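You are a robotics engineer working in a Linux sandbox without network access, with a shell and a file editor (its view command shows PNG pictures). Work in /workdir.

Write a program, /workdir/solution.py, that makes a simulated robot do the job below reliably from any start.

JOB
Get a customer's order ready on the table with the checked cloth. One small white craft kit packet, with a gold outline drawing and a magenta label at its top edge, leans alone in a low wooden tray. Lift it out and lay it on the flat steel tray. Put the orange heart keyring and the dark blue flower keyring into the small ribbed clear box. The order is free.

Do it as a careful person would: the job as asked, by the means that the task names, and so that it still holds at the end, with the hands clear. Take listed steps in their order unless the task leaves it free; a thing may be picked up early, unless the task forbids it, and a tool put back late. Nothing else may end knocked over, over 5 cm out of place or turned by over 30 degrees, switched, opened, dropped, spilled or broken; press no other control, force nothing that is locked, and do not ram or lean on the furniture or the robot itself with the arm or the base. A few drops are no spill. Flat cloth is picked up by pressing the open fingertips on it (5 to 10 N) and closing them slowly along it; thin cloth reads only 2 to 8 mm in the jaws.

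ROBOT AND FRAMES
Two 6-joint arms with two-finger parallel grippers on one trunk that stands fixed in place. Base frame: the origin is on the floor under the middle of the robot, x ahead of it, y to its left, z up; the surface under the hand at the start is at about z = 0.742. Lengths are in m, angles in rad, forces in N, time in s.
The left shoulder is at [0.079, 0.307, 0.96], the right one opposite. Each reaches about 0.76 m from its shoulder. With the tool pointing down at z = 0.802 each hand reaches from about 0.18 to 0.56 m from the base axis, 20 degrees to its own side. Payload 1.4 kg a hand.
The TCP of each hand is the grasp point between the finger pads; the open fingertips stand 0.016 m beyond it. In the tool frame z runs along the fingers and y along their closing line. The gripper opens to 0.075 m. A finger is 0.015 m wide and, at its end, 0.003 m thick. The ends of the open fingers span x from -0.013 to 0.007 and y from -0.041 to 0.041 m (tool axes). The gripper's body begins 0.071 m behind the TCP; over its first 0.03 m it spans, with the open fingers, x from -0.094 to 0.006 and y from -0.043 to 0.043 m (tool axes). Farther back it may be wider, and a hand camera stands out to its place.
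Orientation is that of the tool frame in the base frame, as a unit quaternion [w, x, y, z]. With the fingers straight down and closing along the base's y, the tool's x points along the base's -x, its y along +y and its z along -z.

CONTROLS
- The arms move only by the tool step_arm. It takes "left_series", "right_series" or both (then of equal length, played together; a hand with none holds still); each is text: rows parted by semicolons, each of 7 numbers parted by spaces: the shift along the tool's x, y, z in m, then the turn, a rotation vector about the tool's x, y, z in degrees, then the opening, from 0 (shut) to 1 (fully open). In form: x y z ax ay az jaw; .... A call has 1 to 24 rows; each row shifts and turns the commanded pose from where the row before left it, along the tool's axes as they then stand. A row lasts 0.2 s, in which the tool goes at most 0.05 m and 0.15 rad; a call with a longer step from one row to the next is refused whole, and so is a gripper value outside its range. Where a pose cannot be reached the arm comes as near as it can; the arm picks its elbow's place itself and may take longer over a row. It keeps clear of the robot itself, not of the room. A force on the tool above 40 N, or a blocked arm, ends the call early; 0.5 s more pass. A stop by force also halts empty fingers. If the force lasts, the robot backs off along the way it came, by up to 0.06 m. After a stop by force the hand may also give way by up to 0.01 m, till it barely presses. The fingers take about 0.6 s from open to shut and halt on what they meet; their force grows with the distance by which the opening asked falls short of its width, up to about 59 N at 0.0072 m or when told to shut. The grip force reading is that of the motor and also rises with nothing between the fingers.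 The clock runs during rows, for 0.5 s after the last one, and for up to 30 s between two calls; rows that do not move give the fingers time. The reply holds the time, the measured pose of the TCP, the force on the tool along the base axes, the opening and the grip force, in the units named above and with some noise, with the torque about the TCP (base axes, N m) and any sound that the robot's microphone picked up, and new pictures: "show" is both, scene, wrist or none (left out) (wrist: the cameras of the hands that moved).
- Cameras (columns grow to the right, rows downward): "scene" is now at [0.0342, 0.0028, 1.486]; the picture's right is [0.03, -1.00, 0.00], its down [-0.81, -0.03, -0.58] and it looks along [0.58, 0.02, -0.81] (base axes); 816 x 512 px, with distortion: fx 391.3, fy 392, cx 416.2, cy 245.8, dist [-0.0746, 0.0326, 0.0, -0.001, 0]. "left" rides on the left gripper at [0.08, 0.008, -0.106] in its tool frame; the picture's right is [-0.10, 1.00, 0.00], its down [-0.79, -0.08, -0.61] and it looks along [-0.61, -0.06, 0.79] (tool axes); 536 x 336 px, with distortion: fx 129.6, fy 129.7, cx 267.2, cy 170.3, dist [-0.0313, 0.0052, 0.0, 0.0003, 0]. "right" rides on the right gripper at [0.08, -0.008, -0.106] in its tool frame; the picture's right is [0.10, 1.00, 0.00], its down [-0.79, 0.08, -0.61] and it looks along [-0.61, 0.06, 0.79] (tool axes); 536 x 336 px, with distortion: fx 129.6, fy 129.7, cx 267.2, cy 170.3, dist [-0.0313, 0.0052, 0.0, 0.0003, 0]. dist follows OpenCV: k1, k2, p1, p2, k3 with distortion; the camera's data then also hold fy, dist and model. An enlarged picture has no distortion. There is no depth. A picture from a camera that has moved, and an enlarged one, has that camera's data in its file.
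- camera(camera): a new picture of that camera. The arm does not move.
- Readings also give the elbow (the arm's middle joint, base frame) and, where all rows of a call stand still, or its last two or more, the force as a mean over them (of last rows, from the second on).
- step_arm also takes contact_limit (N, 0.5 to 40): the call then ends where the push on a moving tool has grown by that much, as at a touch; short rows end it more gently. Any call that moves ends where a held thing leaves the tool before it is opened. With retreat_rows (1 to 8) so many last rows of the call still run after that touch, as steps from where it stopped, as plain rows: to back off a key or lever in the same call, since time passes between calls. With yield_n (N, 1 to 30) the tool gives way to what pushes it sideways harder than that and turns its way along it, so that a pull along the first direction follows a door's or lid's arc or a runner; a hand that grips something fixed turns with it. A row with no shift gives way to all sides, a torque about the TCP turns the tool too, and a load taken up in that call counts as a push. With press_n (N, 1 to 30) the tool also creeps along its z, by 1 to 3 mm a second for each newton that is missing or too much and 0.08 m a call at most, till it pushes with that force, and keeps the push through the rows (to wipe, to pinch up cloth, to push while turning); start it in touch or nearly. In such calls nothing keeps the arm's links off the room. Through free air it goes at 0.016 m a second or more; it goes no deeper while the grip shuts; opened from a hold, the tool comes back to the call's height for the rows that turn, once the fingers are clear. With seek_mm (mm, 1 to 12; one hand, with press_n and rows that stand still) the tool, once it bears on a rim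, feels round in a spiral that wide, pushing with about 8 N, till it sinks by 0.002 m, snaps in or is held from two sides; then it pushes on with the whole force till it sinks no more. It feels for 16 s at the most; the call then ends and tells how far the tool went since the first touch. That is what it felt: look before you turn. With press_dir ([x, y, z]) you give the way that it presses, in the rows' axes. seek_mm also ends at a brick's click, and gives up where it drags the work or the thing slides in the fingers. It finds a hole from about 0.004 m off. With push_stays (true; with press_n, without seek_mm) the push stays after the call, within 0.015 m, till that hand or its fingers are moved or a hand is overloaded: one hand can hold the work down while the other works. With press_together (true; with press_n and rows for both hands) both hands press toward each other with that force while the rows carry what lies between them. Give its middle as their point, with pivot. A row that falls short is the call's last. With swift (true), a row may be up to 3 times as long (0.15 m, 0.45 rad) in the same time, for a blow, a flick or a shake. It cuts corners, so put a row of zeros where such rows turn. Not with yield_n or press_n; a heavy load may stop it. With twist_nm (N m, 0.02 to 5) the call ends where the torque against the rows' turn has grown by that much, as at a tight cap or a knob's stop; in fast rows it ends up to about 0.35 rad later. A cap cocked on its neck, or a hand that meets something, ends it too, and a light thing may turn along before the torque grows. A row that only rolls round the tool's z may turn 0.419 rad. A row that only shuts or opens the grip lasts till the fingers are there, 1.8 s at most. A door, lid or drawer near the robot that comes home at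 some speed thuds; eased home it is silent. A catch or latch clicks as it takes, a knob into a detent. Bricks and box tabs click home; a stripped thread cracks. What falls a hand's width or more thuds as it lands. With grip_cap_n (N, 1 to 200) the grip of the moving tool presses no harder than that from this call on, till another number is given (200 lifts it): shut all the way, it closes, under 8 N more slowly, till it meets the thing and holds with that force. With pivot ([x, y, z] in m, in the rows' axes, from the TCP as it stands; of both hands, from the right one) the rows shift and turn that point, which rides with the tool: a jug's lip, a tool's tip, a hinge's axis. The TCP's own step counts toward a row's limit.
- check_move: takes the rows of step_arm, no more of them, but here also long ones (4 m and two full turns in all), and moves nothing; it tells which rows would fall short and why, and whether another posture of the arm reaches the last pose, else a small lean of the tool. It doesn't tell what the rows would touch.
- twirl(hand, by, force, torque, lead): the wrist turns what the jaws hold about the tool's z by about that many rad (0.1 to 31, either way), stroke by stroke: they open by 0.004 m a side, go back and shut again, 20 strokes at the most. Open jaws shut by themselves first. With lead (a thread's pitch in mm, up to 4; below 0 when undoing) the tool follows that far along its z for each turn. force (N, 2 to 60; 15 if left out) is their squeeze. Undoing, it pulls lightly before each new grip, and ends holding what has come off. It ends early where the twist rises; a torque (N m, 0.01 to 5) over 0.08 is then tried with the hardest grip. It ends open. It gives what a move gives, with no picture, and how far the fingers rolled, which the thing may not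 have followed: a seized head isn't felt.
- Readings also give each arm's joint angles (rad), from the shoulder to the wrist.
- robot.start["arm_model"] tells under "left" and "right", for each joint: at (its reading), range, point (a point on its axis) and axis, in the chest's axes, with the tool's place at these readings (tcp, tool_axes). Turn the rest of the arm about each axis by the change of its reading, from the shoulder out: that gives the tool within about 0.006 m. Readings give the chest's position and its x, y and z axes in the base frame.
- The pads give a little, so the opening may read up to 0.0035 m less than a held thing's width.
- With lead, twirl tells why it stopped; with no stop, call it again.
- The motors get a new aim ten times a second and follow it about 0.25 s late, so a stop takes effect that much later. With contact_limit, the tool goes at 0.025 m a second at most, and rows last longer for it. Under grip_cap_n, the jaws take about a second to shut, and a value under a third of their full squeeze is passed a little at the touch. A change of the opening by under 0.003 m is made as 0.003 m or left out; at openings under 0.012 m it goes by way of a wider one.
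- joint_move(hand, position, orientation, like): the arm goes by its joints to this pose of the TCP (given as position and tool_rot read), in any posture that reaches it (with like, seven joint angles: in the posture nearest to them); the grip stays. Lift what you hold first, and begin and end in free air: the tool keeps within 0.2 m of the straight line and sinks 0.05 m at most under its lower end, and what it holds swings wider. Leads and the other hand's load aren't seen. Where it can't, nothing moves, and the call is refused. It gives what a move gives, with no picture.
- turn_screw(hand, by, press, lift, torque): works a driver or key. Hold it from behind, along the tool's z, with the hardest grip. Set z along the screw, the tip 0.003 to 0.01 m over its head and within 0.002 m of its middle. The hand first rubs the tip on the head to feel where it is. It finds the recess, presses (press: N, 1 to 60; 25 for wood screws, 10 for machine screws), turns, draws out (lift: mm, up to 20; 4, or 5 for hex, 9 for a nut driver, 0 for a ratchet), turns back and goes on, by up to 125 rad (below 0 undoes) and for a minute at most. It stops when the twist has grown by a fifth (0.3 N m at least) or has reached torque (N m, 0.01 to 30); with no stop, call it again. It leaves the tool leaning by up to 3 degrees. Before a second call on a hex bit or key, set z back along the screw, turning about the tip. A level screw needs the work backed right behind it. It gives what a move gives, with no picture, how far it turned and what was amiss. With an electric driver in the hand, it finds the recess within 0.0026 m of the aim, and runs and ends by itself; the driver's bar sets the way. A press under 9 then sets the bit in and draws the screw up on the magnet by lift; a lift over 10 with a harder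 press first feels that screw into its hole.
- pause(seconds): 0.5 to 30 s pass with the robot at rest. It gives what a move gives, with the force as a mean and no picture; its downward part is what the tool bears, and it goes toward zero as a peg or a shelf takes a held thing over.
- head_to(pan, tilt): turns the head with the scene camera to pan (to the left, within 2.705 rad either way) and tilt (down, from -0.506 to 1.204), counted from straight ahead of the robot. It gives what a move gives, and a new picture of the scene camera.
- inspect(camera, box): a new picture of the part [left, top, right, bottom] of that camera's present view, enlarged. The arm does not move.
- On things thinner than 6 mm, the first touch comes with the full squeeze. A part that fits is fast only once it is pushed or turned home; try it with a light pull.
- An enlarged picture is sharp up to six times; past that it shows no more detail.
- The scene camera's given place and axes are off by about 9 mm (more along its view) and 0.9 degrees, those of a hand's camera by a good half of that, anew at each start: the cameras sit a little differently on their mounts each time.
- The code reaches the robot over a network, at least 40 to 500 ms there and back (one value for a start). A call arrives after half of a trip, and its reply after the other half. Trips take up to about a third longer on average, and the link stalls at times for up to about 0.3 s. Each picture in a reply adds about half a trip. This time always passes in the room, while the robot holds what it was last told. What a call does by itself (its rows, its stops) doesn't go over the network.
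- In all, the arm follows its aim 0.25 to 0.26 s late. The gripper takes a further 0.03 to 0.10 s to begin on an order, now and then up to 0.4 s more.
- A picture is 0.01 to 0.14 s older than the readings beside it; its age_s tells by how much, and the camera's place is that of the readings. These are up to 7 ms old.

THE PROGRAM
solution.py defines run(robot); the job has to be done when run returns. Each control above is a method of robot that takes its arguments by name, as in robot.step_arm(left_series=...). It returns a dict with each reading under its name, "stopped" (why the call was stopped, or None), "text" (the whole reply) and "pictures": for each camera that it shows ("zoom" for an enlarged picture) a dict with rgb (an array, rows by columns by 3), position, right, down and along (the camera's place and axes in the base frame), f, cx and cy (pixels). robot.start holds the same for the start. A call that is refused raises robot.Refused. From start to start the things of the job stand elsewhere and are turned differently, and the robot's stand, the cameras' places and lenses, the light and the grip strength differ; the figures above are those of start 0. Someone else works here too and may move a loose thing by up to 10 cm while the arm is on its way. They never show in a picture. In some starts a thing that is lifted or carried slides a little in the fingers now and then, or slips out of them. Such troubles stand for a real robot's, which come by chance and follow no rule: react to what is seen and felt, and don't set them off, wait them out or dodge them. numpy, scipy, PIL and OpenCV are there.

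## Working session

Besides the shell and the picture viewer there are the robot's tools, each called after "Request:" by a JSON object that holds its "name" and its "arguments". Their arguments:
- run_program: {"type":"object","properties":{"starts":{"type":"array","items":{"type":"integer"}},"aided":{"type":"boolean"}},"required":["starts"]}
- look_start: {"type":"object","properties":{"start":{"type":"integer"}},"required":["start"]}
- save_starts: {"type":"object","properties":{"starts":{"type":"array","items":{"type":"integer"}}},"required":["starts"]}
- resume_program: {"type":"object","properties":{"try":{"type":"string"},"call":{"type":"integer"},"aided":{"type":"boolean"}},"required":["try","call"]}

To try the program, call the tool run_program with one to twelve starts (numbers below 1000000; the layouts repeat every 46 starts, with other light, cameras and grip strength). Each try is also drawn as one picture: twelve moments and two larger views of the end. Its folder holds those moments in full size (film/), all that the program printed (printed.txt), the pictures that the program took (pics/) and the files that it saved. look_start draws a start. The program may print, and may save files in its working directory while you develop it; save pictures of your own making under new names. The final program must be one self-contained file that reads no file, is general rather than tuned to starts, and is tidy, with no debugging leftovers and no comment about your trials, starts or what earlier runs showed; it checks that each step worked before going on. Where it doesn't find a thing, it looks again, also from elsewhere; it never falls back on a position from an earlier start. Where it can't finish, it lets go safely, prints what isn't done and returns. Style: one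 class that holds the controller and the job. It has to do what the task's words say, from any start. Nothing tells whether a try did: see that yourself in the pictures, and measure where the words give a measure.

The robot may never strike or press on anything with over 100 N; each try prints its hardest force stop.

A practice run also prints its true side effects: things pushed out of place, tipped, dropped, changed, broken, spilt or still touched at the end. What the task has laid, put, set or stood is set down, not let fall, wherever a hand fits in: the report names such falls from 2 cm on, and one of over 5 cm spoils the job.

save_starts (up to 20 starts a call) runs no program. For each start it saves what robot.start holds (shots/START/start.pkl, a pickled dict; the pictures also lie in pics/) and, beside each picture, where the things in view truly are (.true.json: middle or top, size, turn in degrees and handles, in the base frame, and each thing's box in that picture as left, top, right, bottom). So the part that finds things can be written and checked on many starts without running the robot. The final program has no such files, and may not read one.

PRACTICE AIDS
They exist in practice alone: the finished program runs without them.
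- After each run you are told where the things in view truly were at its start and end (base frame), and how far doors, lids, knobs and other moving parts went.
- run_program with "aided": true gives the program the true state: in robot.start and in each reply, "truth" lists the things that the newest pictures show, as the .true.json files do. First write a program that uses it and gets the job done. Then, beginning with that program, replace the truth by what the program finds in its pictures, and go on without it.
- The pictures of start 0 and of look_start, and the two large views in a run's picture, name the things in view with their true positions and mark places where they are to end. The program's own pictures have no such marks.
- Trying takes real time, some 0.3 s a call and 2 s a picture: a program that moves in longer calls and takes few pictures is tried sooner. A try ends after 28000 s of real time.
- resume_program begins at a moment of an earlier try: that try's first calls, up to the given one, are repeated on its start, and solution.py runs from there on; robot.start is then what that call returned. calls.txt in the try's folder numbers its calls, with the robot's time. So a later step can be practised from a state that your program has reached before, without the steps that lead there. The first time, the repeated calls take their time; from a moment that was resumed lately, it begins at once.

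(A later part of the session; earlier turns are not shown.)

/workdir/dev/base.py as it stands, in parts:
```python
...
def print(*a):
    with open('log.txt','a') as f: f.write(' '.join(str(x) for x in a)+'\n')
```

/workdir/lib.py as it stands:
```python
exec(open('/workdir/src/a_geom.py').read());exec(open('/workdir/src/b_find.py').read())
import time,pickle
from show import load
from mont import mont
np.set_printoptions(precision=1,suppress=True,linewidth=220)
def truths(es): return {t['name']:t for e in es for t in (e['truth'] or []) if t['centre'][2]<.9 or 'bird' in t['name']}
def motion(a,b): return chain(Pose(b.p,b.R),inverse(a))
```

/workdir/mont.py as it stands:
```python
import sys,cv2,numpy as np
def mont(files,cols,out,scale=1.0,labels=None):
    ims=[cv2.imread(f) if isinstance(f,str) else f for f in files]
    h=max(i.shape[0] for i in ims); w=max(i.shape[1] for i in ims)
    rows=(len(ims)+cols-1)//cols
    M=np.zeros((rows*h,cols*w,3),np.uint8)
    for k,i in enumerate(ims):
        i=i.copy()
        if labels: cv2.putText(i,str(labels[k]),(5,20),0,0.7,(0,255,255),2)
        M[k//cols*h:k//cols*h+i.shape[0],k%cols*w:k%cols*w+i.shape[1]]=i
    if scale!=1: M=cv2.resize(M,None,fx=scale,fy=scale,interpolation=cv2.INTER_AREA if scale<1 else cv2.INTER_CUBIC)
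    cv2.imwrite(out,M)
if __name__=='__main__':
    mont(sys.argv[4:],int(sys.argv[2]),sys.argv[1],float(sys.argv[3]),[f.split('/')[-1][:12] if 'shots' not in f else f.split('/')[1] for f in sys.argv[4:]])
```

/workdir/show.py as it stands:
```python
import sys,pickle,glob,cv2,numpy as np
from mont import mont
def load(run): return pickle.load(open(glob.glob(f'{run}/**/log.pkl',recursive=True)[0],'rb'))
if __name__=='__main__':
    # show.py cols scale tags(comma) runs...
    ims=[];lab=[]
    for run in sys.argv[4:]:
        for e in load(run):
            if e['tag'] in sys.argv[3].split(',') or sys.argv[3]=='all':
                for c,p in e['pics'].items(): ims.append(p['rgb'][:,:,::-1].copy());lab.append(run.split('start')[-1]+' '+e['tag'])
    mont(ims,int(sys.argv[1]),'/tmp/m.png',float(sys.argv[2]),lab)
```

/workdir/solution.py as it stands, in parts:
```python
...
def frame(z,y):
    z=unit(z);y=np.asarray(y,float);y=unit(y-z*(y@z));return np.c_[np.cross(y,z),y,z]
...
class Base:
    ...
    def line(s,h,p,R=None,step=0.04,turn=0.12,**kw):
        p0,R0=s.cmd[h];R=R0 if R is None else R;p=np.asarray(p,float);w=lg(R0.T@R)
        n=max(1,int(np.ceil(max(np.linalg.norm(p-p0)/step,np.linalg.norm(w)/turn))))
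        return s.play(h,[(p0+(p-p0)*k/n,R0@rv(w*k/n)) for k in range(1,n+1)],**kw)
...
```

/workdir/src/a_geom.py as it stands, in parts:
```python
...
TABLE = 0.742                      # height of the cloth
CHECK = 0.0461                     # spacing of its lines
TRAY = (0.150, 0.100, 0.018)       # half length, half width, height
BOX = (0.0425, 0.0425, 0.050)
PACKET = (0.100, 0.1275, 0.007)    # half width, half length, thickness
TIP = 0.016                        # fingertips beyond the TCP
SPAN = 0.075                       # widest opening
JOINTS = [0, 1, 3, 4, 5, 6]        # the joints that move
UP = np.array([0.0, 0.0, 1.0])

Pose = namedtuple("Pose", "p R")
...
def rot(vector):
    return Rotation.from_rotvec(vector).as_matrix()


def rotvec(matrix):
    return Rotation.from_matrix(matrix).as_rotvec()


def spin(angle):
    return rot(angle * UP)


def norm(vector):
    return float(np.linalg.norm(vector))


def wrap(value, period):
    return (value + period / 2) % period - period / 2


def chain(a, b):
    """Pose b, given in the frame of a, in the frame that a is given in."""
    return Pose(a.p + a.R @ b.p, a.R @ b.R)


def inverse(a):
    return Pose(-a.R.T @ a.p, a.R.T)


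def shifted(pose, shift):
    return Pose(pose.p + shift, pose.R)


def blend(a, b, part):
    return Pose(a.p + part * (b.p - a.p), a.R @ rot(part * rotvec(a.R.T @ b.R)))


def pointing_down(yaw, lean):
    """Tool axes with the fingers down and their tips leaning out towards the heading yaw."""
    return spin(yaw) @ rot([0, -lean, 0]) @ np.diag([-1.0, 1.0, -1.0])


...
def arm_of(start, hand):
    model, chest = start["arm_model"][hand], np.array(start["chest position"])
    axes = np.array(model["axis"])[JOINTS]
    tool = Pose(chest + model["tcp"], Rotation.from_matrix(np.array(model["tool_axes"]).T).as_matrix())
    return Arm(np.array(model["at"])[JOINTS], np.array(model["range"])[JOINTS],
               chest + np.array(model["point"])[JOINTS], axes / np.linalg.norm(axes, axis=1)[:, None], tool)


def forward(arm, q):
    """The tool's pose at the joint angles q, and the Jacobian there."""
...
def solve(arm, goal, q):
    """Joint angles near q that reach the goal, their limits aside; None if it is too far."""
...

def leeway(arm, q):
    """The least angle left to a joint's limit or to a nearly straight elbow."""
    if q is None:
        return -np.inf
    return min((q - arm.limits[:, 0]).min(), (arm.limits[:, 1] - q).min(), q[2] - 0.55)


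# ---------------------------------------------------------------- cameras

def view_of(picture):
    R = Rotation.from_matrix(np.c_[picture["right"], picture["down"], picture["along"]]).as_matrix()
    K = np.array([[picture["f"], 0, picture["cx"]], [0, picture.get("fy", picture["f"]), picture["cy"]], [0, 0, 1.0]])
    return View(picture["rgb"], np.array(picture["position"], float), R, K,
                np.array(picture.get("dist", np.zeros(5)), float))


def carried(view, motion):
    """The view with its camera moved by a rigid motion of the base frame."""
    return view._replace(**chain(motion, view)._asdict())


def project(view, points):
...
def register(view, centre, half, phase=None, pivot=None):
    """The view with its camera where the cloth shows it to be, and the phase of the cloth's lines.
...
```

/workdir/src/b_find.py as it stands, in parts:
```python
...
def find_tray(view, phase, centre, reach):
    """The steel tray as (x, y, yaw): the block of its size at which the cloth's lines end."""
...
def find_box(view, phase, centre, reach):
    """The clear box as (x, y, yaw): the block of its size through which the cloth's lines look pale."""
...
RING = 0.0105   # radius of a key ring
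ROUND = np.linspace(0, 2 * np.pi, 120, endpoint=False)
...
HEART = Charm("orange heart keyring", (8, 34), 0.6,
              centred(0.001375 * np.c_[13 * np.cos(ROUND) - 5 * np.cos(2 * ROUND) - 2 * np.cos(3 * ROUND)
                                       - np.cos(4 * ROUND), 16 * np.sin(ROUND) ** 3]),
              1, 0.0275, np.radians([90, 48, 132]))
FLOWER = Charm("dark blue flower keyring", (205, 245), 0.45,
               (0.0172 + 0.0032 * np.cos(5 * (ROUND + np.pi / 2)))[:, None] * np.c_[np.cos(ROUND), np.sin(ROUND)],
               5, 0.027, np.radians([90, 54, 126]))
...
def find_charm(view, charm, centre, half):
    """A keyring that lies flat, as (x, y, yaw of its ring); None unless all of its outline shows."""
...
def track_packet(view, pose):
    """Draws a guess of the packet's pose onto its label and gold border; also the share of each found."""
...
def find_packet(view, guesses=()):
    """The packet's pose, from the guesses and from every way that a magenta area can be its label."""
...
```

```bash
cd /workdir && cat > t7.py <<'EOF'
from lib import *
np.set_printoptions(precision=0,suppress=True,linewidth=220)
for st in(0,3):
    L=load(f'runs/006_start{st}');A=arm_of(pickle.load(open(f'shots/{st}/start.pkl','rb')),'right');prev=None
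    for e in L:
        if e['tag'] not in('cal','tips'):continue
        q=np.array(e['r']['right_joint angles'])[JOINTS];c=solve(A,Pose(*e['cmd']['right']),q)
        if prev is not None and c is not None:print(st,np.sign(np.round(q-prev,2)),1e3*(c-q),np.degrees(q))
        prev=q
EOF
python3 t7.py
```

```text
0 [-1. -1.  1.  1. -1.  1.] [-7. -9. -8. 10. -2. -1.] [14. 36. 84. 61. 90. 14.]
0 [ 1. -1.  1. -1.  0. -1.] [  5. -15.  12.  -6.  -3.  -2.] [ 20.  33.  88.  60.  90. -49.]
0 [-1. -1.  1. -1.  0.  1.] [ -6. -12.   5.  -4.  -0.   3.] [ 9. 28. 95. 57. 90. 79.]
0 [-1. -1.  1. -1.  1. -1.] [  1. -11.  -1.   2.   6.   1.] [ -5.  14. 107.  51.  95.  34.]
0 [ 1.  1. -1. -1. -1. -1.] [  4.  16. -15.  -4.  -6.  -1.] [ -3.  24. 105.  21.  89.  -2.]
0 [-1. -1.  1.  0. -1.  1.] [ -5. -14.   5.   6.  -4.   0.] [ -6.  21. 108.  21.  87.  55.]
0 [ 1. -1.  1.  0.  1. -1.] [ 2. -7. -2.  2.  1. -6.] [  6.  21. 109.  21.  93. -55.]
0 [ 1.  1. -1. -1. -1.  1.] [  8.  13. -13.   2.  -2.   6.] [17. 29. 98. 19. 86. -7.]
0 [-1. -1.  1. -1. -1.  1.] [ -5. -16.   9.  -5.  -7.   5.] [ 11.  28. 105.  13.  82.  68.]
0 [ 1. -1.  1. -1.  1. -1.] [  2. -13.   7.  -6.   1.  -6.] [ 23.  26. 109.  11.  89. -81.]
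0 [ 1.  1. -1.  1.  1.  1.] [ 4. 13. -8.  2.  0.  3.] [28. 49. 64. 76. 90. -2.]
0 [-1. -1.  1. -1.  0.  1.] [-5. -9.  0.  1. -2.  7.] [14. 36. 83. 61. 90. 14.]
0 [ 1. -1.  1. -1.  1.  1.] [  5. -14.  14.  -8.   9.   9.] [ 21.  13. 115.  21. 115.  33.]
0 [-1.  0.  0.  0. -1. -1.] [ -5. -12.   6.   2.  -4.  -6.] [  8.  13. 115.  21.  64. -35.]
0 [ 1. -1. -1.  1.  1. -1.] [  2. -15.  -1.   6.   6.  -7.] [ 19.  11. 111.  28.  89. -46.]
0 [ 1. -1.  1. -1.  1. -1.] [  0. -10.  12. -13.   2.  -7.] [ 21.   0. 136.  -0.  91. -89.]
0 [-1.  1.  1. -1. -1. -1.] [-2.  3.  8. -7. -1. -2.] [ 19.  17. 151. -59.  89. -90.]
0 [-1. -1. -1.  1. -1. -1.] [ -3. -16.  -9.  16.  -5.  -7.] [  13.   14.  138.  -28.   49. -114.]
0 [ 1.  1. -1.  1. -1. -1.] [ 2.  7. -3.  1. -8. -0.] [  15.   20.  114.   10.   32. -117.]
0 [ 1.  1. -1. -1.  1.  0.] [ -0.   1.  -0. -10.   2.   1.] [  26.   22.  107.    5.   39. -117.]
0 [ 1. -1.  1. -1.  1.  1.] [  2. -11.   4.  -4.   3.   2.] [ 32.  13. 133. -29.  78. -96.]
0 [ 1.  1. -1.  1.  1.  1.] [  2.   7. -12.  20.   3.   7.] [ 51.  25. 120. -13. 132. -58.]
0 [ 1.  1. -1. -1.  1.  1.] [ 0. -2. -7.  9.  5.  4.] [ 62.  40. 120. -33. 146. -58.]
0 [-1. -1. -1.  1. -1.  1.] [ -6. -22.  -9.  21. -10.   8.] [ 60.  38. 112.  -6. 135. -46.]
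3 [-1. -1.  1.  1. -1.  1.] [ -4. -17.  -0.  -4.  -5.   5.] [19. 52. 56. 73. 90. 18.]
3 [ 1. -1.  1. -1.  0. -1.] [  2. -25.  17. -13.  -2.  -3.] [ 24.  49.  61.  71.  90. -46.]
3 [-1. -1.  1. -1.  0.  1.] [ -0. -15.   4.   1.   2.   6.] [14. 41. 74. 65. 90. 84.]
3 [-1. -1.  1. -1.  1. -1.] [  1. -20.  10.  -7.   6.  -5.] [ 3. 25. 92. 56. 96. 43.]
3 [ 1.  1. -1. -1. -1. -1.] [  5.  11. -10.  -7.  -4.  -6.] [ 4. 34. 89. 27. 92.  4.]
3 [-1. -1.  1. -1. -1.  1.] [  0. -19.   8.  -3.  -0.  11.] [ 2. 31. 94. 26. 91. 61.]
3 [ 1.  1. -1.  1.  1. -1.] [  2.   7.  -4.   2.   3. -10.] [ 12.  32.  91.  27.  96. -49.]
3 [ 1.  1. -1.  0. -1.  1.] [ 1. 13. -7.  4. -5.  8.] [21. 43. 74. 27. 88. -4.]
3 [-1. -1.  1. -1. -1.  1.] [ -2. -19.   5.  -2.  -7.   5.] [16. 41. 86. 20. 85. 72.]
3 [ 1. -1.  1. -1.  1. -1.] [  4. -16.  -3.   7.   8.  -5.] [ 26.  39.  89.  18.  90. -79.]
3 [ 1.  1. -1.  1.  0.  1.] [   3.   71. -128.  123.   -2.    8.] [30. 71. 23. 78. 90.  0.]
3 [-1. -1.  1. -1.  0.  1.] [  1. -34.  22. -25.   4.  10.] [18. 53. 54. 74. 90. 18.]
3 [ 1. -1.  1. -1.  1.  1.] [  6. -13.   5.  -5.  15.   9.] [ 25.  26.  96.  28. 116.  37.]
3 [-1. -1.  1. -1. -1. -1.] [ -1. -13.   1.  -1.  -4.  -5.] [ 14.  24. 100.  23.  68. -29.]
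3 [ 1.  0. -1.  1.  1. -1.] [ 4. -7. -4.  2.  7. -5.] [ 23.  24.  93.  33.  91. -42.]
3 [ 1. -1.  1. -1.  1. -1.] [  5. -15.   7.  -7.   6.  -5.] [ 25.  14. 121.   1.  94. -86.]
3 [-1.  1.  1. -1.  0. -1.] [-1.  6.  5. -1. -1. -1.] [ 24.  26. 136. -52.  94. -89.]
3 [-1. -1. -1.  1. -1. -1.] [ -3. -17. -10.  10.  -5.  -7.] [  19.   25.  123.  -25.   54. -110.]
3 [ 0.  1. -1.  1. -1. -1.] [  4.  13. -14.  20.  -8.  -7.] [  19.   31.   98.    8.   35. -116.]
3 [ 1.  1. -1.  1.  1. -1.] [ -0.  12. -10.   1.   7.  -0.] [  28.   35.   87.    9.   41. -117.]
3 [ 1. -1.  1. -1.  1.  1.] [  6. -19.   3.  -2.  10.   4.] [ 34.  26. 115. -24.  80. -95.]
3 [ 1.  1. -1.  1.  1.  1.] [  3.  13. -22.  22.  12.  13.] [ 50.  37. 100.  -6. 131. -60.]
3 [ 1.  1. -1. -1.  1.  1.] [  2.  17.  -7.  -4.  13. -11.] [ 59.  49. 100. -24. 143. -59.]
3 [-1.  0. -1.  1. -1.  1.] [ -3. -19. -15.  13.  -9.  10.] [ 57.  49.  91.   3. 134. -49.]
```

```bash
cd /workdir && cat > t7.py <<'EOF'
from lib import *
def rd(r,h='right'):
    w,x,y,z=r[h+'_tool_rot'];return Pose(np.array(r[h+'_position']),Rotation.from_quat([x,y,z,w]).as_matrix())
for st in(0,3):
    L=load(f'runs/006_start{st}');A=arm_of(pickle.load(open(f'shots/{st}/start.pkl','rb')),'right');prev=None
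    for e in L[::4]:
        q=np.array(e['r']['right_joint angles'])[JOINTS];P=rd(e['r']);F=forward(A,q)[0]
        print(st,1e3*(F.p-P.p),1e3*rotvec(F.R@P.R.T),e['r']['chest position'],e['r']['chest axes'][0],e['r']['chest axes'][2])
print(e['r']['text'])
EOF
python3 t7.py
```

```text
0 [-0.1  0.   0.3] [1.4 1.  1.3] [-0.0001, -0.0001, 0.96] [1.0, 0.0, 0.0] [0.0, 0.0, 1.0]
0 [-0.2  0.2 -0.1] [ 0.6  0.2 -0.6] [-0.0001, -0.0001, 0.96] [1.0, 0.0, 0.0] [0.0, 0.0, 1.0]
0 [-0.2  0.3  0.1] [ 0.2 -1.   2.4] [-0.0001, -0.0001, 0.96] [1.0, 0.0, 0.0] [0.0, 0.0, 1.0]
0 [ 0.3 -0.3 -0.1] [ 0.2  0.3 -2. ] [-0.0001, -0.0001, 0.96] [1.0, 0.0, 0.0] [0.0, 0.0, 1.0]
0 [-0.2 -0.2 -0.2] [-1.1  1.4  0.9] [-0.0001, -0.0001, 0.96] [1.0, 0.0, 0.0] [0.0, 0.0, 1.0]
0 [-0.1  0.   0.1] [0.4 0.6 1.3] [-0.0001, -0.0001, 0.96] [1.0, 0.0, 0.0] [0.0, 0.0, 1.0]
0 [ 0.1 -0.2  0.4] [ 1.9 -0.4  1.3] [-0.0001, -0.0001, 0.96] [1.0, 0.0, 0.0] [0.0, 0.0, 1.0]
0 [ 0.1 -0.5  0.3] [ 1.3 -0.6 -1.7] [-0.0001, -0.0001, 0.96] [1.0, 0.0, 0.0] [0.0, 0.0, 1.0]
3 [ 0.  -0.3 -0.2] [ 0.8  0.3 -0.6] [-0.0001, -0.0002, 0.96] [1.0, 0.0, 0.0] [0.0, 0.0, 1.0]
3 [ 0.4 -0.2  0.8] [ 1.4 -1.1 -0.1] [-0.0001, -0.0002, 0.96] [1.0, 0.0, 0.0] [0.0, 0.0, 1.0]
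3 [ 0.1 -0.3 -0. ] [-1.7 -1.1 -2.5] [-0.0001, -0.0002, 0.96] [1.0, 0.0, 0.0001] [-0.0001, 0.0, 1.0]
3 [-0.1 -0.3 -0.2] [-0.5 -1.9 -1.9] [-0.0001, -0.0002, 0.96] [1.0, 0.0, 0.0] [0.0, 0.0, 1.0]
3 [0.  0.5 0.4] [ 1.9 -2.1 -0.4] [-0.0001, -0.0002, 0.96] [1.0, 0.0, 0.0] [0.0, 0.0, 1.0]
3 [-0.1 -0.4  0.3] [-1.4 -0.2 -0.9] [-0.0001, -0.0002, 0.96] [1.0, 0.0, 0.0] [0.0, 0.0, 1.0]
3 [ 0.2 -0.7  0.3] [ 0.7  0.4 -0.5] [-0.0001, -0.0002, 0.96] [1.0, 0.0, 0.0] [0.0, 0.0, 1.0]
3 [ 0.5 -0.1  1. ] [ 3.5 -0.6 -0. ] [-0.0001, -0.0002, 0.96] [1.0, 0.0, 0.0] [0.0, 0.0, 1.0]
time_s: 75.5
left_position: [0.2806, 0.4363, 1.0016]
left_tool_rot: [-0.001, -0.002, 1.0, 0.005]
left_ft_force: [-0.3, 1.0, -0.3]
left_ft_torque: [0.0, 0.01, 0.01]
left_opening: 0.0751
left_finger_force: 0.0
left_joint angles: [-0.471, 0.096, 0.0, 1.639, 1.403, 1.581, -0.468]
left_elbow: [0.1001, 0.321, 1.223]
right_position: [0.45, 0.0506, 0.8532]
right_tool_rot: [0.41, -0.578, 0.582, -0.399]
right_ft_force: [0.1, 0.0, 1.7]
right_ft_torque: [-0.03, 0.1, 0.1]
right_opening: 0.0748
right_finger_force: 0.0
right_joint angles: [1.033, 0.853, 0.0, 1.745, -0.414, 2.499, -1.037]
right_elbow: [0.1722, -0.1119, 1.133]
right joints allow a turn about the tool's z of: [3.142, -0.873]
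chest position: [-0.0001, -0.0002, 0.96]
chest axes: [[1.0, 0.0, 0.0], [0.0, 1.0, 0.0], [0.0, 0.0, 1.0]]
head pan, tilt: [-0.099, 0.951]
```

```bash
cd /workdir && cat > src/b2_plan.py <<'EOF'

# ---------------------------------------------------------------- room for the hand

def hand_points(opening):
    """Points on the outside of a gripper, in its tool frame."""
    depth = np.linspace(0, 0.072, 13)
    back = np.interp(depth, [0, 0.02, 0.04, 0.06, 0.072], [-0.005, -0.023, -0.041, -0.064, -0.094])
    thick = np.interp(depth, [0, 0.02, 0.04, 0.06, 0.072], [0.003, 0.007, 0.012, 0.019, 0.024])
    fingers = [[x, side * (opening / 2 + t), TIP - d] for d, b, t in zip(depth, back, thick)
               for x in np.linspace(0.007, b, 4) for side in (1, -1)]
    rail = [[x, y, -0.063] for x in np.linspace(-0.094, 0.007, 5) for y in np.linspace(-0.05, 0.05, 5)]
    camera = [[0.085 + x, y, -0.115 + z] for x in (-0.018, 0.018) for y in (-0.026, 0.026) for z in (-0.018, 0.018)]
    return np.array(fingers + rail + camera)


def lying(place, z=TABLE):
    """The pose of a thing that lies at (x, y, yaw)."""
    return Pose(np.r_[place[:2], z], spin(place[2]))


def placed(pose, points):
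    return pose.p + np.asarray(points) @ pose.R.T


def gap_to(place, size, points):
    """The least distance of the points from a block that stands on the table; below 0 inside it."""
    excess = np.abs(placed(inverse(lying(place)), points)) - size
    return (np.linalg.norm(np.maximum(excess, 0), axis=1) + np.minimum(excess.max(1), 0)).min()


def charm_points(charm):
    """The outline of a keyring with its ring, in its own frame."""
    ring = [charm.ring, 0] + RING * np.c_[np.cos(ROUND), np.sin(ROUND)]
    flat = np.r_[charm.outline[::5], ring[::15]]
    return np.c_[flat, np.full(len(flat), 0.0035)]


def pinches(charm):
    """Ways to take a keyring off the table: the tool's pose in its frame, its width there, a rating."""
    for closing in charm.grips:
        across = charm.outline @ [np.cos(closing), np.sin(closing)]
        middle = (charm.outline[across.argmax()] + charm.outline[across.argmin()]) / 2
        for heading in (closing - np.pi / 2, closing + np.pi / 2):
            for lean in np.radians([2, 12, 22, 32, 42]):
                R = pointing_down(heading, lean)
                corner = np.r_[middle, 0] + spin(heading) @ [-0.005, 0, 0]
                rating = 0.1 * (closing == charm.grips[0]) - 0.3 * abs(lean - 0.3)
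                yield Pose(corner - R @ [0.007, 0, TIP], R), np.ptp(across), rating


def drops(box, load, opening):
    """Ways to hold a load (points in the tool frame) low in the box: the tool's pose, and the room left."""
    points = np.r_[load, hand_points(opening)]
    for heading in box[2] + np.arange(4) * np.pi / 2:
        for lean in np.radians([2, 12, 22, 32, 42]):
            R = pointing_down(heading, lean)
            local = points @ (spin(-box[2]) @ R).T
            bottom = local[:, 2].min()
            inside = local[local[:, 2] - bottom < BOX[2] - DROP + 0.004, :2]
            middle = (inside.max(0) + inside.min(0)) / 2
            position = placed(lying(box), np.r_[-middle, DROP - bottom])
            yield Pose(position, R), BOX[0] - 0.002 - np.ptp(inside, axis=0).max() / 2


def packet_axes(heading, slope):
    """The packet's axes when it runs from its top edge towards the heading, downhill by the slope."""
    return spin(heading - np.pi / 2) @ rot([-slope, 0, 0])


def packet_angles(pose):
    """The heading and the slope of a packet."""
    x, y, z = pose.R[:, 1]
    return np.arctan2(y, x), -np.arcsin(z)


def hung(point, local, R):
    """The pose with the axes R whose own point local lies at the given point."""
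    return Pose(point - R @ local, R)
EOF
python3 - <<'EOF'
import re
s=open('/workdir/src/a_geom.py').read()
s=s.replace('''SPAN = 0.075                       # widest opening
''','''SPAN = 0.075                       # widest opening
DROP = 0.012                       # height over the table at which a keyring is let go in the box
''')
s=s.replace('''UP = np.array([0.0, 0.0, 1.0])
''','''SLACK = np.array([0.003, 0.010, 0.006, 0.004, 0.004, 0.004])   # by how much each trails its command
UP = np.array([0.0, 0.0, 1.0])
''')
s=s.replace('''def leeway(arm, q):''','''def posture(arm, goal):
    """The joint angles for the goal that are farthest from their limits; None if it is too far."""
    middle = arm.limits.mean(1)
    found = [solve(arm, goal, np.array([0, 0.6, 1.6, 0.3, 1.57, roll])) for roll in (0, -1.6, 1.6)]
    return max((q if q is None else middle + wrap(q - middle, 2 * np.pi) for q in found), key=lambda q: leeway(arm, q))


def leeway(arm, q):''')
s=s.replace('''# ---------------------------------------------------------------- cameras
''','''def true_tool(arm, errors, q):
    """The tool's true pose at the joint readings q.

    The errors are six offsets of the readings, the shift of the base against the cloth's grid,
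    and the turn and shift of the hand's camera on its mount.
    """
    return shifted(forward(arm, q + errors[:6])[0], errors[6:9])


def true_camera(arm, errors, q, mount):
    return chain(true_tool(arm, errors, q), Pose(mount.p + errors[12:], rot(errors[9:12]) @ mount.R))


def fit_errors(arm, mount, sightings, errors=None):
    """The errors that explain where the cloth showed the camera to be, at some joint readings.

    The cloth repeats itself, so a first fit goes by turns and heights alone; that tells the square.
    """
    spread = np.repeat([0.05, 0.01, 0.004, 0.01, 0.006], [6, 2, 1, 3, 3])

    def misses(x, weights):
        rows = []
        for q, seen in sightings:
            camera = true_camera(arm, x, q, mount)
            rows.append(np.r_[1000 * wrap(seen.p - camera.p, CHECK * np.array([1, 1, 9])),
                              170 * rotvec(seen.R @ camera.R.T)])
        return np.r_[(weights * np.array(rows)).ravel(), x / spread]

    weights = np.ones((len(sightings), 6))
    if errors is None:
        errors = least_squares(misses, np.zeros(15), args=(weights * [0, 0, 1, 1, 1, 1],), loss="soft_l1").x
        off = misses(errors, weights)[:-15].reshape(-1, 6)[:, :2] / 1000
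        errors[6:8] = np.angle(np.exp(2j * np.pi * off / CHECK).sum(0)) * CHECK / (2 * np.pi)
    else:
        weights[-1] = 3
    return least_squares(misses, errors, args=(weights,), loss="soft_l1").x


# ---------------------------------------------------------------- cameras
''')
open('/workdir/src/a_geom.py','w').write(s)
EOF
cat > src/c_job.py <<'EOF'

# ---------------------------------------------------------------- the controller and the job

HANDS = ("left", "right")
PARKED = {"left": Pose(np.array([0.27, 0.47, 0.98]), pointing_down(0, 0)),
          "right": Pose(np.array([0.2, -0.52, 0.98]), pointing_down(-1.0, 0))}
EDGE_ON = np.array([[1.0, 0, 0], [0, 0, 1], [0, -1, 0]])   # tool axes, in the packet's, that grip its top edge
TOP_EDGE = np.array([0, -PACKET[1], -PACKET[2] / 2])
LOW_EDGE = np.array([0, PACKET[1], -PACKET[2]])


class Order:
    """Positions are in the frame of the cloth's grid, except for commands, which are in that of the readings."""

    def __init__(self, robot):
        self.robot, self.reading = robot, robot.start
        self.arm = {hand: arm_of(robot.start, hand) for hand in HANDS}
        self.command = {hand: self.read(hand) for hand in HANDS}
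        self.opening = dict.fromkeys(HANDS, SPAN)
        self.errors = {hand: np.zeros(15) for hand in HANDS}
        self.mount = carried(view_of(robot.start["pictures"]["right"]), inverse(self.read("right")))
        self.sightings = []
        self.scene = self.correction = self.phase = self.tray = None

    # ------------------------------------------------------------ readings and moves

    def call(self, control, **arguments):
        reply = getattr(self.robot, control)(**arguments)
        if "right_position" in reply:
            self.reading = reply
        return reply

    def read(self, hand):
        w, x, y, z = self.reading[hand + "_tool_rot"]
        return Pose(np.array(self.reading[hand + "_position"]), Rotation.from_quat([x, y, z, w]).as_matrix())

    def joints(self, hand):
        return np.array(self.reading[hand + "_joint angles"])[JOINTS]

    def tool(self, hand):
        return true_tool(self.arm[hand], self.errors[hand], self.joints(hand))

    def joints_for(self, hand, goal, near=None):
        """The joint readings at which the tool truly is at the goal; None if there are none."""
        arm, errors = self.arm[hand], self.errors[hand]
        goal = shifted(goal, -errors[6:9])
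        q = posture(arm, goal) if near is None else solve(arm, goal, near + errors[:6])
        return None if q is None else q - errors[:6]

    def ease(self, hand, goal):
        return leeway(self.arm[hand], self.joints_for(hand, goal))

    def play(self, hand, poses, **options):
        """Commands the poses one after the other, in as many rows as the tool and the joints need."""
        arm, rows = self.arm[hand], []
        q = solve(arm, self.command[hand], self.joints(hand))
        for pose in poses:
            start, last, q = self.command[hand], q, solve(arm, pose, self.joints(hand) if q is None else q)
            swing = 0 if q is None or last is None else np.abs(q - last).max()
            count = 1 + int(max(norm(pose.p - start.p) / 0.045, norm(rotvec(start.R.T @ pose.R)) / 0.14, swing / 0.15))
            for k in range(1, count + 1):
                after = blend(start, pose, k / count)
                step, self.command[hand] = chain(inverse(self.command[hand]), after), after
                rows.append(" ".join(f"{value:.5f}" for value in (*step.p, *np.degrees(rotvec(step.R)),
                                                                  self.opening[hand] / SPAN)))
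        for first in range(0, len(rows), 24):
            reply = self.call("step_arm", **{hand + "_series": ";".join(rows[first:first + 24])}, **options)
            if reply["stopped"] or "out of reach" in reply["text"]:
                self.command[hand] = self.read(hand)
                raise RuntimeError(f"the {hand} hand was stopped: {reply['stopped'] or 'out of reach'}")

    def follow(self, hand, goals, pace=0.04):
        """Moves along straight lines through the goals, with each joint led by as much as it trails."""
        arm, here, q = self.arm[hand], self.tool(hand), self.joints(hand)
        commanded = solve(arm, self.command[hand], q)
        lead, poses = np.zeros(6) if commanded is None else np.clip(commanded - q, -4 * SLACK, 4 * SLACK), []
        for goal in goals:
            count = 1 + int(max(norm(goal.p - here.p) / pace, norm(rotvec(here.R.T @ goal.R)) / 0.13))
            for k in range(1, count + 1):
                last, q = q, self.joints_for(hand, blend(here, goal, k / count), q)
                if q is None:
                    raise RuntimeError(f"the {hand} hand can't reach that far")
                way = np.sign(q - last)
                lead = np.where((np.abs(q - last) > 0.0025) & (way * lead < SLACK), way * SLACK, lead)
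                poses.append(forward(arm, np.clip(q + lead, arm.limits[:, 0] + 0.01, arm.limits[:, 1] - 0.01))[0])
            here = goal
        self.play(hand, poses)

    def settle(self, hand, goal, within=0.0015, pace=0.04):
        """Moves straight to the goal and corrects until the tool is there."""
        for _ in range(4):
            self.follow(hand, [goal], pace)
            here = self.tool(hand)
            if norm(goal.p - here.p) < within and norm(rotvec(here.R.T @ goal.R)) < 0.02:
                break

    def travel(self, hand, goal):
        """Moves to the goal by turning the joints evenly, never lower than the straight line."""
        start, end, low = self.joints(hand), self.joints_for(hand, goal), self.tool(hand).p[2]
        if leeway(self.arm[hand], end) < -0.05:
            raise RuntimeError(f"the {hand} hand can't reach that far")
        parts = np.linspace(0, 1, 2 + int(np.abs(end - start).max() / 0.1))[1:]
        poses = [true_tool(self.arm[hand], self.errors[hand], start + part * (end - start)) for part in parts]
        floors = low + parts * (goal.p[2] - low)
        self.follow(hand, [shifted(pose, max(0, floor - pose.p[2]) * UP) for pose, floor in zip(poses, floors)])

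    def rise(self, hand, z):
        here = self.tool(hand)
        if here.p[2] < z - 0.005:
            self.follow(hand, [shifted(here, (z - here.p[2]) * UP)])

    def grip(self, hand, opening, force=20):
        """Sets the fingers and returns how far apart they come to rest."""
        self.opening[hand] = min(opening, SPAN)
        self.play(hand, [self.command[hand]], grip_cap_n=force)
        return self.reading[hand + "_opening"]

    def park(self, hand):
        if norm(self.tool(hand).p - PARKED[hand].p) > 0.05:
            self.rise(hand, TABLE + 0.13)
            self.travel(hand, PARKED[hand])

    # ------------------------------------------------------------ looking

    def enlarged(self, camera, view, correction, centre, half):
        """A picture of the cube about centre, from the camera whose true view and correction are given."""
        corners = centre + half * (2 * np.array(list(np.ndindex(2, 2, 2))) - 1)
        pixels, size = project(view, corners), np.array(view.rgb.shape[1::-1])
        low = np.clip(pixels.min(0), 0, size - 40)
        high = np.clip(pixels.max(0), low + 40, size)
        reply = self.call("inspect", camera=camera, box=[int(value) for value in (*low, *high)])
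        return carried(view_of(reply["pictures"]["zoom"]), correction)

    def scene_look(self, centre, half):
        return self.enlarged("scene", self.scene, self.correction, centre, half)

    def aim_head(self, pan):
        """Turns the head and finds the true pose of its camera from the cloth."""
        nominal = view_of(self.call("head_to", pan=pan, tilt=0.95)["pictures"]["scene"])
        centre = np.array([0.56, -0.15, TABLE])
        view = self.enlarged("scene", nominal, Pose(np.zeros(3), np.eye(3)), centre, [0.22, 0.22, 0])
        found = register(view, centre, 0.22, self.phase)
        if found is None:
            raise RuntimeError("the checked cloth isn't in sight")
        self.phase, self.correction = found[1], chain(found[0], inverse(view))
        self.scene = carried(nominal, self.correction)

    def sight(self):
        """Takes a picture with the right hand; returns its view and its correction, and notes where it is."""
        nominal, q = view_of(self.call("camera", camera="right")["pictures"]["right"]), self.joints("right")
        view = nominal._replace(**true_camera(self.arm["right"], self.errors["right"], q, self.mount)._asdict())
        ahead = view.p[:2] + 0.08 * view.R[:2, 2]
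        centre = np.clip(ahead, self.tray[:2] + [-0.05, -0.3], self.tray[:2] + [0.02, -0.2])
        found = register(view, centre, 0.16, self.phase, self.tool("right").p)
        if found is not None:
            view = found[0]
            self.sightings.append((q, Pose(view.p, view.R)))
        return view, chain(view, inverse(nominal)), found is not None

    def hand_look(self, centre, half):
        """An enlarged picture from the right hand, which also refines the errors of its readings."""
        view, correction, sure = self.sight()
        if sure:
            self.errors["right"] = fit_errors(self.arm["right"], self.mount, self.sightings, self.errors["right"])
        return self.enlarged("right", view, correction, centre, half)

    def calibrate(self):
        """Shows the cloth to the right hand from several sides and works out the errors of its readings."""
        down = [((-0.08, -0.22, 0.13), pointing_down(1.0, 0.1)), ((-0.04, -0.28, 0.14), pointing_down(0.6, 0.5)),
                ((-0.04, -0.28, 0.14), pointing_down(-0.6, 0.5)), ((-0.08, -0.22, 0.13), pointing_down(-1.0, 0.1))]
        level = [((-0.04, -0.2, 0.16), packet_axes(0.4, 0.4) @ EDGE_ON),
                 ((-0.04, -0.12, 0.18), packet_axes(0.95, 0.35) @ EDGE_ON),
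                 ((-0.06, -0.07, 0.16), packet_axes(0.1, 0.5) @ EDGE_ON)]
        for offset, R in level[::-1] + down[::-1]:
            self.travel("right", Pose(lying(self.tray).p + offset, R))
            self.sight()
        if len(self.sightings) < 4:
            raise RuntimeError("the right hand doesn't see enough of the cloth")
        self.errors["right"] = fit_errors(self.arm["right"], self.mount, self.sightings)
        self.errors["left"][6:9] = self.errors["right"][6:9]

    def see_tray(self):
        centre = np.array([0.5, 0.03, TABLE])
        tray = find_tray(self.scene_look(centre, [0.24, 0.22, 0]), self.phase, centre, 0.14)
        if tray is None:
            raise RuntimeError("the steel tray isn't in sight")
        self.tray = tray

    def see_small_things(self):
        """The box, and those keyrings that lie on the cloth."""
        self.park("right")
        centre = lying(self.tray).p + [-0.02, -0.26, 0]
        view = self.scene_look(centre, [0.2, 0.22, 0.01])
        box = find_box(view, self.phase, centre, 0.16)
        if box is None:
            raise RuntimeError("the clear box isn't in sight")
        return box, {charm.name: find_charm(view, charm, centre, 0.24) for charm in (HEART, FLOWER)}

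    # ------------------------------------------------------------ the keyrings

    def choose_pinch(self, charm, place, blocks):
        """The pinch that the arm reaches easily and that keeps the open fingers off the blocks."""
        def merit(pinch):
            pose = chain(lying(place), pinch[0])
            points = placed(pose, hand_points(pinch[1] + 0.016))
            room = min(gap_to(*block, points) for block in blocks)
            ease = min(self.ease("right", pose), self.ease("right", shifted(pose, 0.08 * UP)))
            return pinch[2] + 5 * min(ease, 0.15) + 60 * min(room, 0.012)

        return max(pinches(charm), key=merit)[:2]

    def pick_charm(self, charm, place, blocks):
        """Takes a keyring off the cloth; returns its outline in the tool frame."""
        chosen = place
        for _ in range(3):
            pinch, width = self.choose_pinch(charm, place, blocks)
            self.opening["right"] = min(width + 0.016, SPAN)
            self.travel("right", shifted(chain(lying(place), pinch), 0.075 * UP))
            chosen, place = place, find_charm(self.hand_look(lying(place).p, [0.07, 0.07, 0]), charm, place, 0.09)
            if place is None:
                raise RuntimeError(f"the {charm.name} isn't where it was")
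            if norm(place[:2] - chosen[:2]) < 0.01 and abs(wrap(place[2] - chosen[2], 2 * np.pi)) < 0.25:
                break
        goal = chain(lying(place), pinch)
        self.settle("right", shifted(goal, 0.014 * UP))
        self.settle("right", shifted(goal, -0.002 * UP), 0.003, 0.006)
        if not width - 0.012 < self.grip("right", 0) < width + 0.004:
            raise RuntimeError(f"the fingers missed the {charm.name}")
        return placed(chain(inverse(self.tool("right")), lying(place)), charm_points(charm))

    def choose_drop(self, box, load, opening):
        def merit(drop):
            ease = min(self.ease("right", drop[0]), self.ease("right", shifted(drop[0], 0.07 * UP)))
            return 5 * min(ease, 0.15) + 100 * min(drop[1], 0.007) - 0.2 * np.ptp(load @ drop[0].R[2]) / 0.02

        return max(drops(box, load, opening), key=merit)[0]

    def stow(self, charm):
        box, places = self.see_small_things()
        place = places.pop(charm.name)
        if place is None:
            raise RuntimeError(f"the {charm.name} isn't in sight")
        others = [(np.r_[placed(lying(other), [0.008, 0, 0])[:2], other[2]], (0.032, 0.022, 0.008))
                  for other in places.values() if other is not None]
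        load = self.pick_charm(charm, place, [(box, BOX), (self.tray, TRAY)] + others)
        width = self.reading["right_opening"]
        self.rise("right", self.tool("right").p[2] + 0.08)
        self.travel("right", shifted(self.choose_drop(box, load, width + 0.006), 0.07 * UP))
        seen = find_box(self.hand_look(lying(box).p + 0.02 * UP, [0.09, 0.09, 0.02]), self.phase, box, 0.04)
        if seen is not None:
            box = seen
        goal = self.choose_drop(box, load, width + 0.006)
        self.settle("right", shifted(goal, 0.05 * UP))
        self.settle("right", goal, 0.004, 0.012)
        self.grip("right", width + 0.008)
        self.follow("right", [shifted(goal, 0.08 * UP)], 0.015)
        self.hand_look(lying(box).p + 0.02 * UP, [0.07, 0.07, 0.02])

    # ------------------------------------------------------------ the packet

    def see_packet(self, guesses, centre, half=0.17):
        packet = find_packet(self.scene_look(centre, [half, half, 0.03]), guesses)
        if packet is None:
            raise RuntimeError("the packet isn't in sight")
        return packet

    def push_up(self, packet):
        """The left hand pushes the packet's lower half in, so that its top edge stands clear, and stays."""
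        heading = packet_angles(packet)[0]
        rest, inward = placed(packet, [0, -PACKET[1], -PACKET[2]]), spin(heading) @ [-1, 0, 0]
        finger = hung(placed(packet, [-0.006, 0.075, 0]), [0, 0, TIP], pointing_down(heading - np.pi / 2, 0.26))
        self.opening["left"] = 0
        self.travel("left", shifted(finger, 0.12 * UP))
        self.follow("left", [shifted(finger, 0.03 * UP)])
        self.follow("left", [finger], 0.01)
        pushed, wanted = 0, 0.04
        for _ in range(5):
            pushed += wanted
            self.follow("left", [shifted(finger, pushed * inward)], 0.008)
            guesses = []
            for share in (0.3, 0.6, 0.9):
                foot = placed(packet, LOW_EDGE) + share * wanted * inward
                slope = np.arctan2(rest[2] - foot[2], (rest - foot) @ inward)
                guesses.append(hung(foot, LOW_EDGE, packet_axes(heading, slope)))
            packet = self.see_packet(guesses, packet.p, 0.14)
            wanted = 0.042 - norm(placed(packet, [0, -PACKET[1], -PACKET[2]]) - rest)
            if wanted < 0.004:
                return packet
        raise RuntimeError("the packet doesn't slide up its support")

    def take_packet(self):
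        self.park("right")
        packet = self.see_packet((), np.r_[self.tray[:2] + [0, 0.22], TABLE + 0.08], 0.2)
        packet = self.push_up(packet)
        heading = packet_angles(packet)[0]
        hold = Pose(TOP_EDGE + [0.01, 0.011, 0], spin(np.radians(-10)) @ EDGE_ON)
        goal = chain(hung(placed(packet, TOP_EDGE), TOP_EDGE, packet_axes(heading, np.radians(15))), hold)
        self.opening["right"] = 0.055
        self.travel("right", shifted(goal, [-0.05, -0.2, 0.02]))
        self.travel("right", shifted(goal, -0.045 * goal.R[:, 2]))
        self.settle("right", shifted(goal, -0.03 * goal.R[:, 2]))
        self.settle("right", goal, pace=0.01)
        self.note("grasp")
        self.grip("right", 0, 8)
        self.note("closed")
        self.follow("left", [shifted(self.tool("left"), [0, 0.03, 0.06]), shifted(self.tool("left"), [0, 0.08, 0.16])], 0.015)
        self.grip("right", 0, 20)
        self.park("left")
        self.note("held")
        held = chain(self.tool("right"), inverse(hold))
        return chain(inverse(self.see_packet([held], held.p, 0.15)), self.tool("right"))

    def lay_packet(self, hold):
        tray = lying(self.tray)
        way = [((0.015, 0.2, 0.218), 90, 10), ((-0.015, 0.15, 0.218), 60, 10), ((-0.03, 0.08, 0.213), 30, 12),
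               ((-0.025, -0.005, 0.198), 0, 18)]
        self.follow("right", [chain(Pose(tray.p + at, packet_axes(*np.radians(angles))), hold) for at, *angles in way], 0.025)
        self.note("carried")
        held = chain(self.tool("right"), inverse(hold))
        hold = chain(inverse(self.see_packet([held], held.p, 0.15)), self.tool("right"))
        foot = placed(tray, [PACKET[1], 0, 0.008])
        self.settle("right", chain(hung(foot + 0.025 * UP, LOW_EDGE, packet_axes(self.tray[2], np.radians(25))), hold), 0.003)
        self.settle("right", chain(hung(foot, LOW_EDGE, packet_axes(self.tray[2], np.radians(25))), hold), 0.003, 0.008)
        self.note("footed")

        def lowered(part, opening):
            packet = hung(foot, LOW_EDGE, packet_axes(self.tray[2], np.radians(25 - 20.5 * part)))
            R = packet_axes(self.tray[2], np.radians(25 + 25 * part))
            edge = placed(packet, [hold.p[0], -PACKET[1], -PACKET[2]])
            return Pose(edge + R @ [0, 0.011, opening / 2], R @ spin(np.radians(-10 + 15 * part)) @ EDGE_ON)

        for opening in (0.02, 0.035, 0.05):
            self.opening["right"] = opening
            self.follow("right", [lowered(0, opening)], 0.004)
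        self.note("opened")
        self.follow("right", [lowered(part, 0.05) for part in np.linspace(0.1, 1, 10)], 0.01)
        self.note("lowered")
        self.follow("right", [shifted(lowered(1, 0.05), [-0.028, 0, 0.004])], 0.005)
        self.note("out")
        self.rise("right", TABLE + 0.13)
        self.park("right")
        self.note("end")

    def fulfil(self):
        self.park("right")
        self.aim_head(0)
        self.see_tray()
        self.calibrate()
        if "k" in MODE:
            for charm in (HEART, FLOWER):
                for _ in range(2):
                    try:
                        self.stow(charm)
                        break
                    except RuntimeError as setback:
                        print(setback)
                        self.grip("right", 0.06)
        if "p" in MODE:
            self.lay_packet(self.take_packet())


def run(robot):
    Order(robot).fulfil()
EOF
cat > dev/hook.py <<'EOF'


# ======== dev hook
import pickle, sys, traceback
np.set_printoptions(precision=1, suppress=True, linewidth=220)
_LOG = []
def print(*a):
    with open('log.txt', 'a') as f: f.write(' '.join(str(x) for x in a) + '\n')
def _where():
    f, names = sys._getframe(2), []
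    while f:
        if f.f_code.co_name in vars(Order) and f.f_code.co_name not in ('call', 'fulfil', 'play', 'enlarged'): names.append(f.f_code.co_name)
        f = f.f_back
    return names
_call = Order.call
def _logged(self, control, **kw):
    r = _call(self, control, **kw); names = _where(); self.count = getattr(self, 'count', 0) + 1
    if control == 'step_arm':
        h = 'left' if 'left_series' in kw else 'right'; P = self.tool(h)
        print(self.count, '%.0fs' % r['time_s'], '<'.join(names[:3]), h[0], 1e3 * P.p, 'F', np.round(r[h + '_ft_force']), 'open %.1f %.0fN' % (1e3 * r[h + '_opening'], r[h + '_finger_force']), r['stopped'] or '',
              ' '.join(l for l in r['text'].split('\n') if not l.startswith(('time', 'left_', 'right_', 'chest', 'head', 'right joints', 'left joints', 'truth')))[:200])
    if r.get('pictures'):
        _LOG.append(dict(tag=getattr(self, 'tag', None) or ([n for n in names if n not in ('scene_look', 'hand_look')] or ['?'])[0], n=self.count, r={k: v for k, v in self.reading.items() if k not in ('pictures', 'truth')}, pics=r['pictures'], truth=r.get('truth'),
                         state=dict(errors={k: v.copy() for k, v in self.errors.items()}, phase=self.phase, tray=self.tray, correction=None if self.correction is None else tuple(self.correction))))
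        self.truth = {**getattr(self, 'truth', {}), **{t['name']: t for t in r.get('truth') or [] if t['centre'][2] < .9 or 'small batik' in t['name']}}
    return r
Order.call = _logged
def _note(self, tag):
    self.tag = tag; P = self.tool('right')
    self.scene_look(P.p + .07 * P.R[:, 2], [.17, .17, .03]); self.call('camera', camera='right'); self.tag = None
    t = self.truth.get('bird small batik kit')
    if t: print('   NOTE', tag, 1e3 * np.array(t['centre']), t['yaw'], t.get('tilt'))
Order.note = _note
def _wrap(name, show):
    old = globals()[name]
    def new(*a, **k):
        r = old(*a, **k); print('  ', name, 'None' if r is None else show(r, *a)); return r
    globals()[name] = new
_pl = lambda r, *a: np.r_[1e3 * r[:2], np.degrees(r[2])]
for _n in ('find_tray', 'find_box'): _wrap(_n, _pl)
_wrap('find_charm', lambda r, v, c, *a: c.name.split()[-2] + str(_pl(r)))
_wrap('find_packet', lambda r, v, *a: '%s %s %s' % (1e3 * placed(r, [.009, 0, -.0035]), np.degrees(packet_angles(r)), np.round(100 * np.array(track_packet(v, r)[1:]))))
def _fit(x, arm, mount, S, *a):
    res = np.array([1e3 * wrap(s.p - true_camera(arm, x, q, mount).p, CHECK) for q, s in S])
    return 'n%d dq %s base %s cam %s %s res %s last %s' % (len(S), np.degrees(x[:6]), 1e3 * x[6:9], np.degrees(x[9:12]), 1e3 * x[12:], np.abs(res).max(0), res[-1])
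_wrap('fit_errors', _fit)
_settle = Order.settle
def _settled(self, hand, goal, *a, **k):
    _settle(self, hand, goal, *a, **k); P = self.tool(hand); print('   settled', 1e3 * (P.p - goal.p), np.degrees(rotvec(P.R @ goal.R.T)), 'q', np.round(np.degrees(self.joints(hand))))
Order.settle = _settled
_run = run
def run(robot):
    try: _run(robot)
    except Exception: print(traceback.format_exc())
    finally: pickle.dump(_LOG, open('log.pkl', 'wb'))
EOF
cat > build.sh <<'EOF'
#!/bin/bash
# build.sh final | build.sh MODE
cd /workdir
cat src/a_geom.py src/b_find.py src/b2_plan.py src/c_job.py > solution.py
if [ "$1" != final ]; then cat dev/hook.py >> solution.py; echo "MODE = '$1'" >> solution.py; fi
python3 -c "import solution"
EOF
chmod +x build.sh; ./build.sh kp
sed -i "1s#.*#for _f in ('a_geom','b_find','b2_plan','c_job'): exec(open('/workdir/src/%s.py'%_f).read())#" lib.py
cat > t8.py <<'EOF'
from lib import *
class R: start=pickle.load(open('shots/0/start.pkl','rb'))
o=Order(R)
for T in([.45,0],[.5,0],[.55,0],[.55,.1],[.5,.1]):
    down = [((-0.08, -0.22, 0.13), pointing_down(1.0, 0.1)), ((-0.04, -0.28, 0.14), pointing_down(0.6, 0.5)),
                ((-0.04, -0.28, 0.14), pointing_down(-0.6, 0.5)), ((-0.08, -0.22, 0.13), pointing_down(-1.0, 0.1))]
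    level = [((-0.04, -0.2, 0.16), packet_axes(0.4, 0.4) @ EDGE_ON),
                 ((-0.04, -0.12, 0.18), packet_axes(0.95, 0.35) @ EDGE_ON),
                 ((-0.06, -0.07, 0.16), packet_axes(0.1, 0.5) @ EDGE_ON)]
    t=time.time()
    print(T,np.degrees([o.ease('right',Pose(np.r_[T,TABLE]+a,b)) for a,b in level[::-1]+down[::-1]]),time.time()-t)
print(np.degrees([o.ease(h,PARKED[h]) for h in HANDS]))
EOF
python3 t8.py
```

```text
[0.45, 0] [38.9 14.5  9.2 36.7 56.1 54.6 38.4] 0.01849532127380371
[0.5, 0] [45.7 12.8 19.8 32.8 55.6 57.9 34. ] 0.017240285873413086
[0.55, 0] [47.9 11.5 25.1 26.7 51.3 53.4 27.5] 0.017236948013305664
[0.55, 0.1] [48.6 18.7 31.5 21.1 42.8 55.7 22.2] 0.01751422882080078
[0.5, 0.1] [44.6 20.4 30.9 28.1 47.2 60.7 30.2] 0.017447710037231445
[12.1 12.2]
```

Request:
{"name": "run_program", "arguments": {"starts": [0], "aided": true}}

```text
start 0: the program ran to its end; ended at 133 s after 86 calls; force stops 0; side effects: small batik kit is still touched; picture: runs/009_start0/film.png
truly, at the start (base frame, m): bird small batik kit middle [0.529, 0.217, 0.827], turned 180.0 degrees; bun tray middle [0.5, 0.0, 0.751], turned 180.0 degrees; heart keyring middle [0.361, -0.199, 0.745], turned -116.0 degrees; ribbed clear box middle [0.405, -0.338, 0.767], turned -125.0 degrees; flower keyring middle [0.538, -0.186, 0.745], turned -65.0 degrees; wooden small kit tray middle [0.51, 0.22, 0.82], turned 180.0 degrees; heart keyring middle [0.688, -0.136, 0.949], turned -141.0 degrees; wooden big kit tray middle [0.685, 0.515, 1.03], turned 180.0 degrees; star keyring middle [0.689, -0.138, 1.169], turned -141.0 degrees; fish large batik kit middle [0.685, 0.477, 1.106], turned 180.0 degrees; butterfly large batik kit middle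 [0.685, 0.486, 1.104], turned 180.0 degrees; flower large batik kit middle [0.685, 0.469, 1.111], turned 180.0 degrees; turtle large batik kit middle [0.685, 0.46, 1.119], turned 180.0 degrees; star keyring middle [0.735, -0.194, 0.949], turned -141.0 degrees; pegboard stand middle [0.756, -0.205, 1.06], turned 129.0 degrees
truly, at the end (base frame, m): bird small batik kit middle [0.533, 0.179, 0.842], turned 180.0 degrees; bun tray middle [0.5, 0.0, 0.751], turned 180.0 degrees; heart keyring middle [0.404, -0.338, 0.749], turned -118.0 degrees; ribbed clear box middle [0.405, -0.338, 0.767], turned -125.0 degrees; flower keyring middle [0.407, -0.339, 0.755], turned -127.0 degrees; wooden small kit tray middle [0.51, 0.22, 0.82], turned 180.0 degrees; framed drawing middle [0.75, 0.275, 0.93], turned 118.0 degrees; bamboo shelf middle [0.775, 0.245, 0.985], turned 180.0 degrees; wooden big kit tray middle [0.685, 0.515, 1.03], turned 180.0 degrees; craft kit box middle [0.905, 0.25, 0.774], turned 100.0 degrees; craft kit box middle [0.9, 0.33, 0.774], turned 105.0 degrees; flower large batik kit middle [0.685, 0.469, 1.111], turned 180.0 degrees; turtle large batik kit middle [0.685, 0.46, 1.119], turned 180.0 degrees; fish large batik kit middle [0.685, 0.477, 1.106], turned 180.0 degrees; butterfly large batik kit middle [0.685, 0.486, 1.104], turned 180.0 degrees; heart keyring middle [0.688, -0.136, 0.949], turned -141.0 degrees
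```

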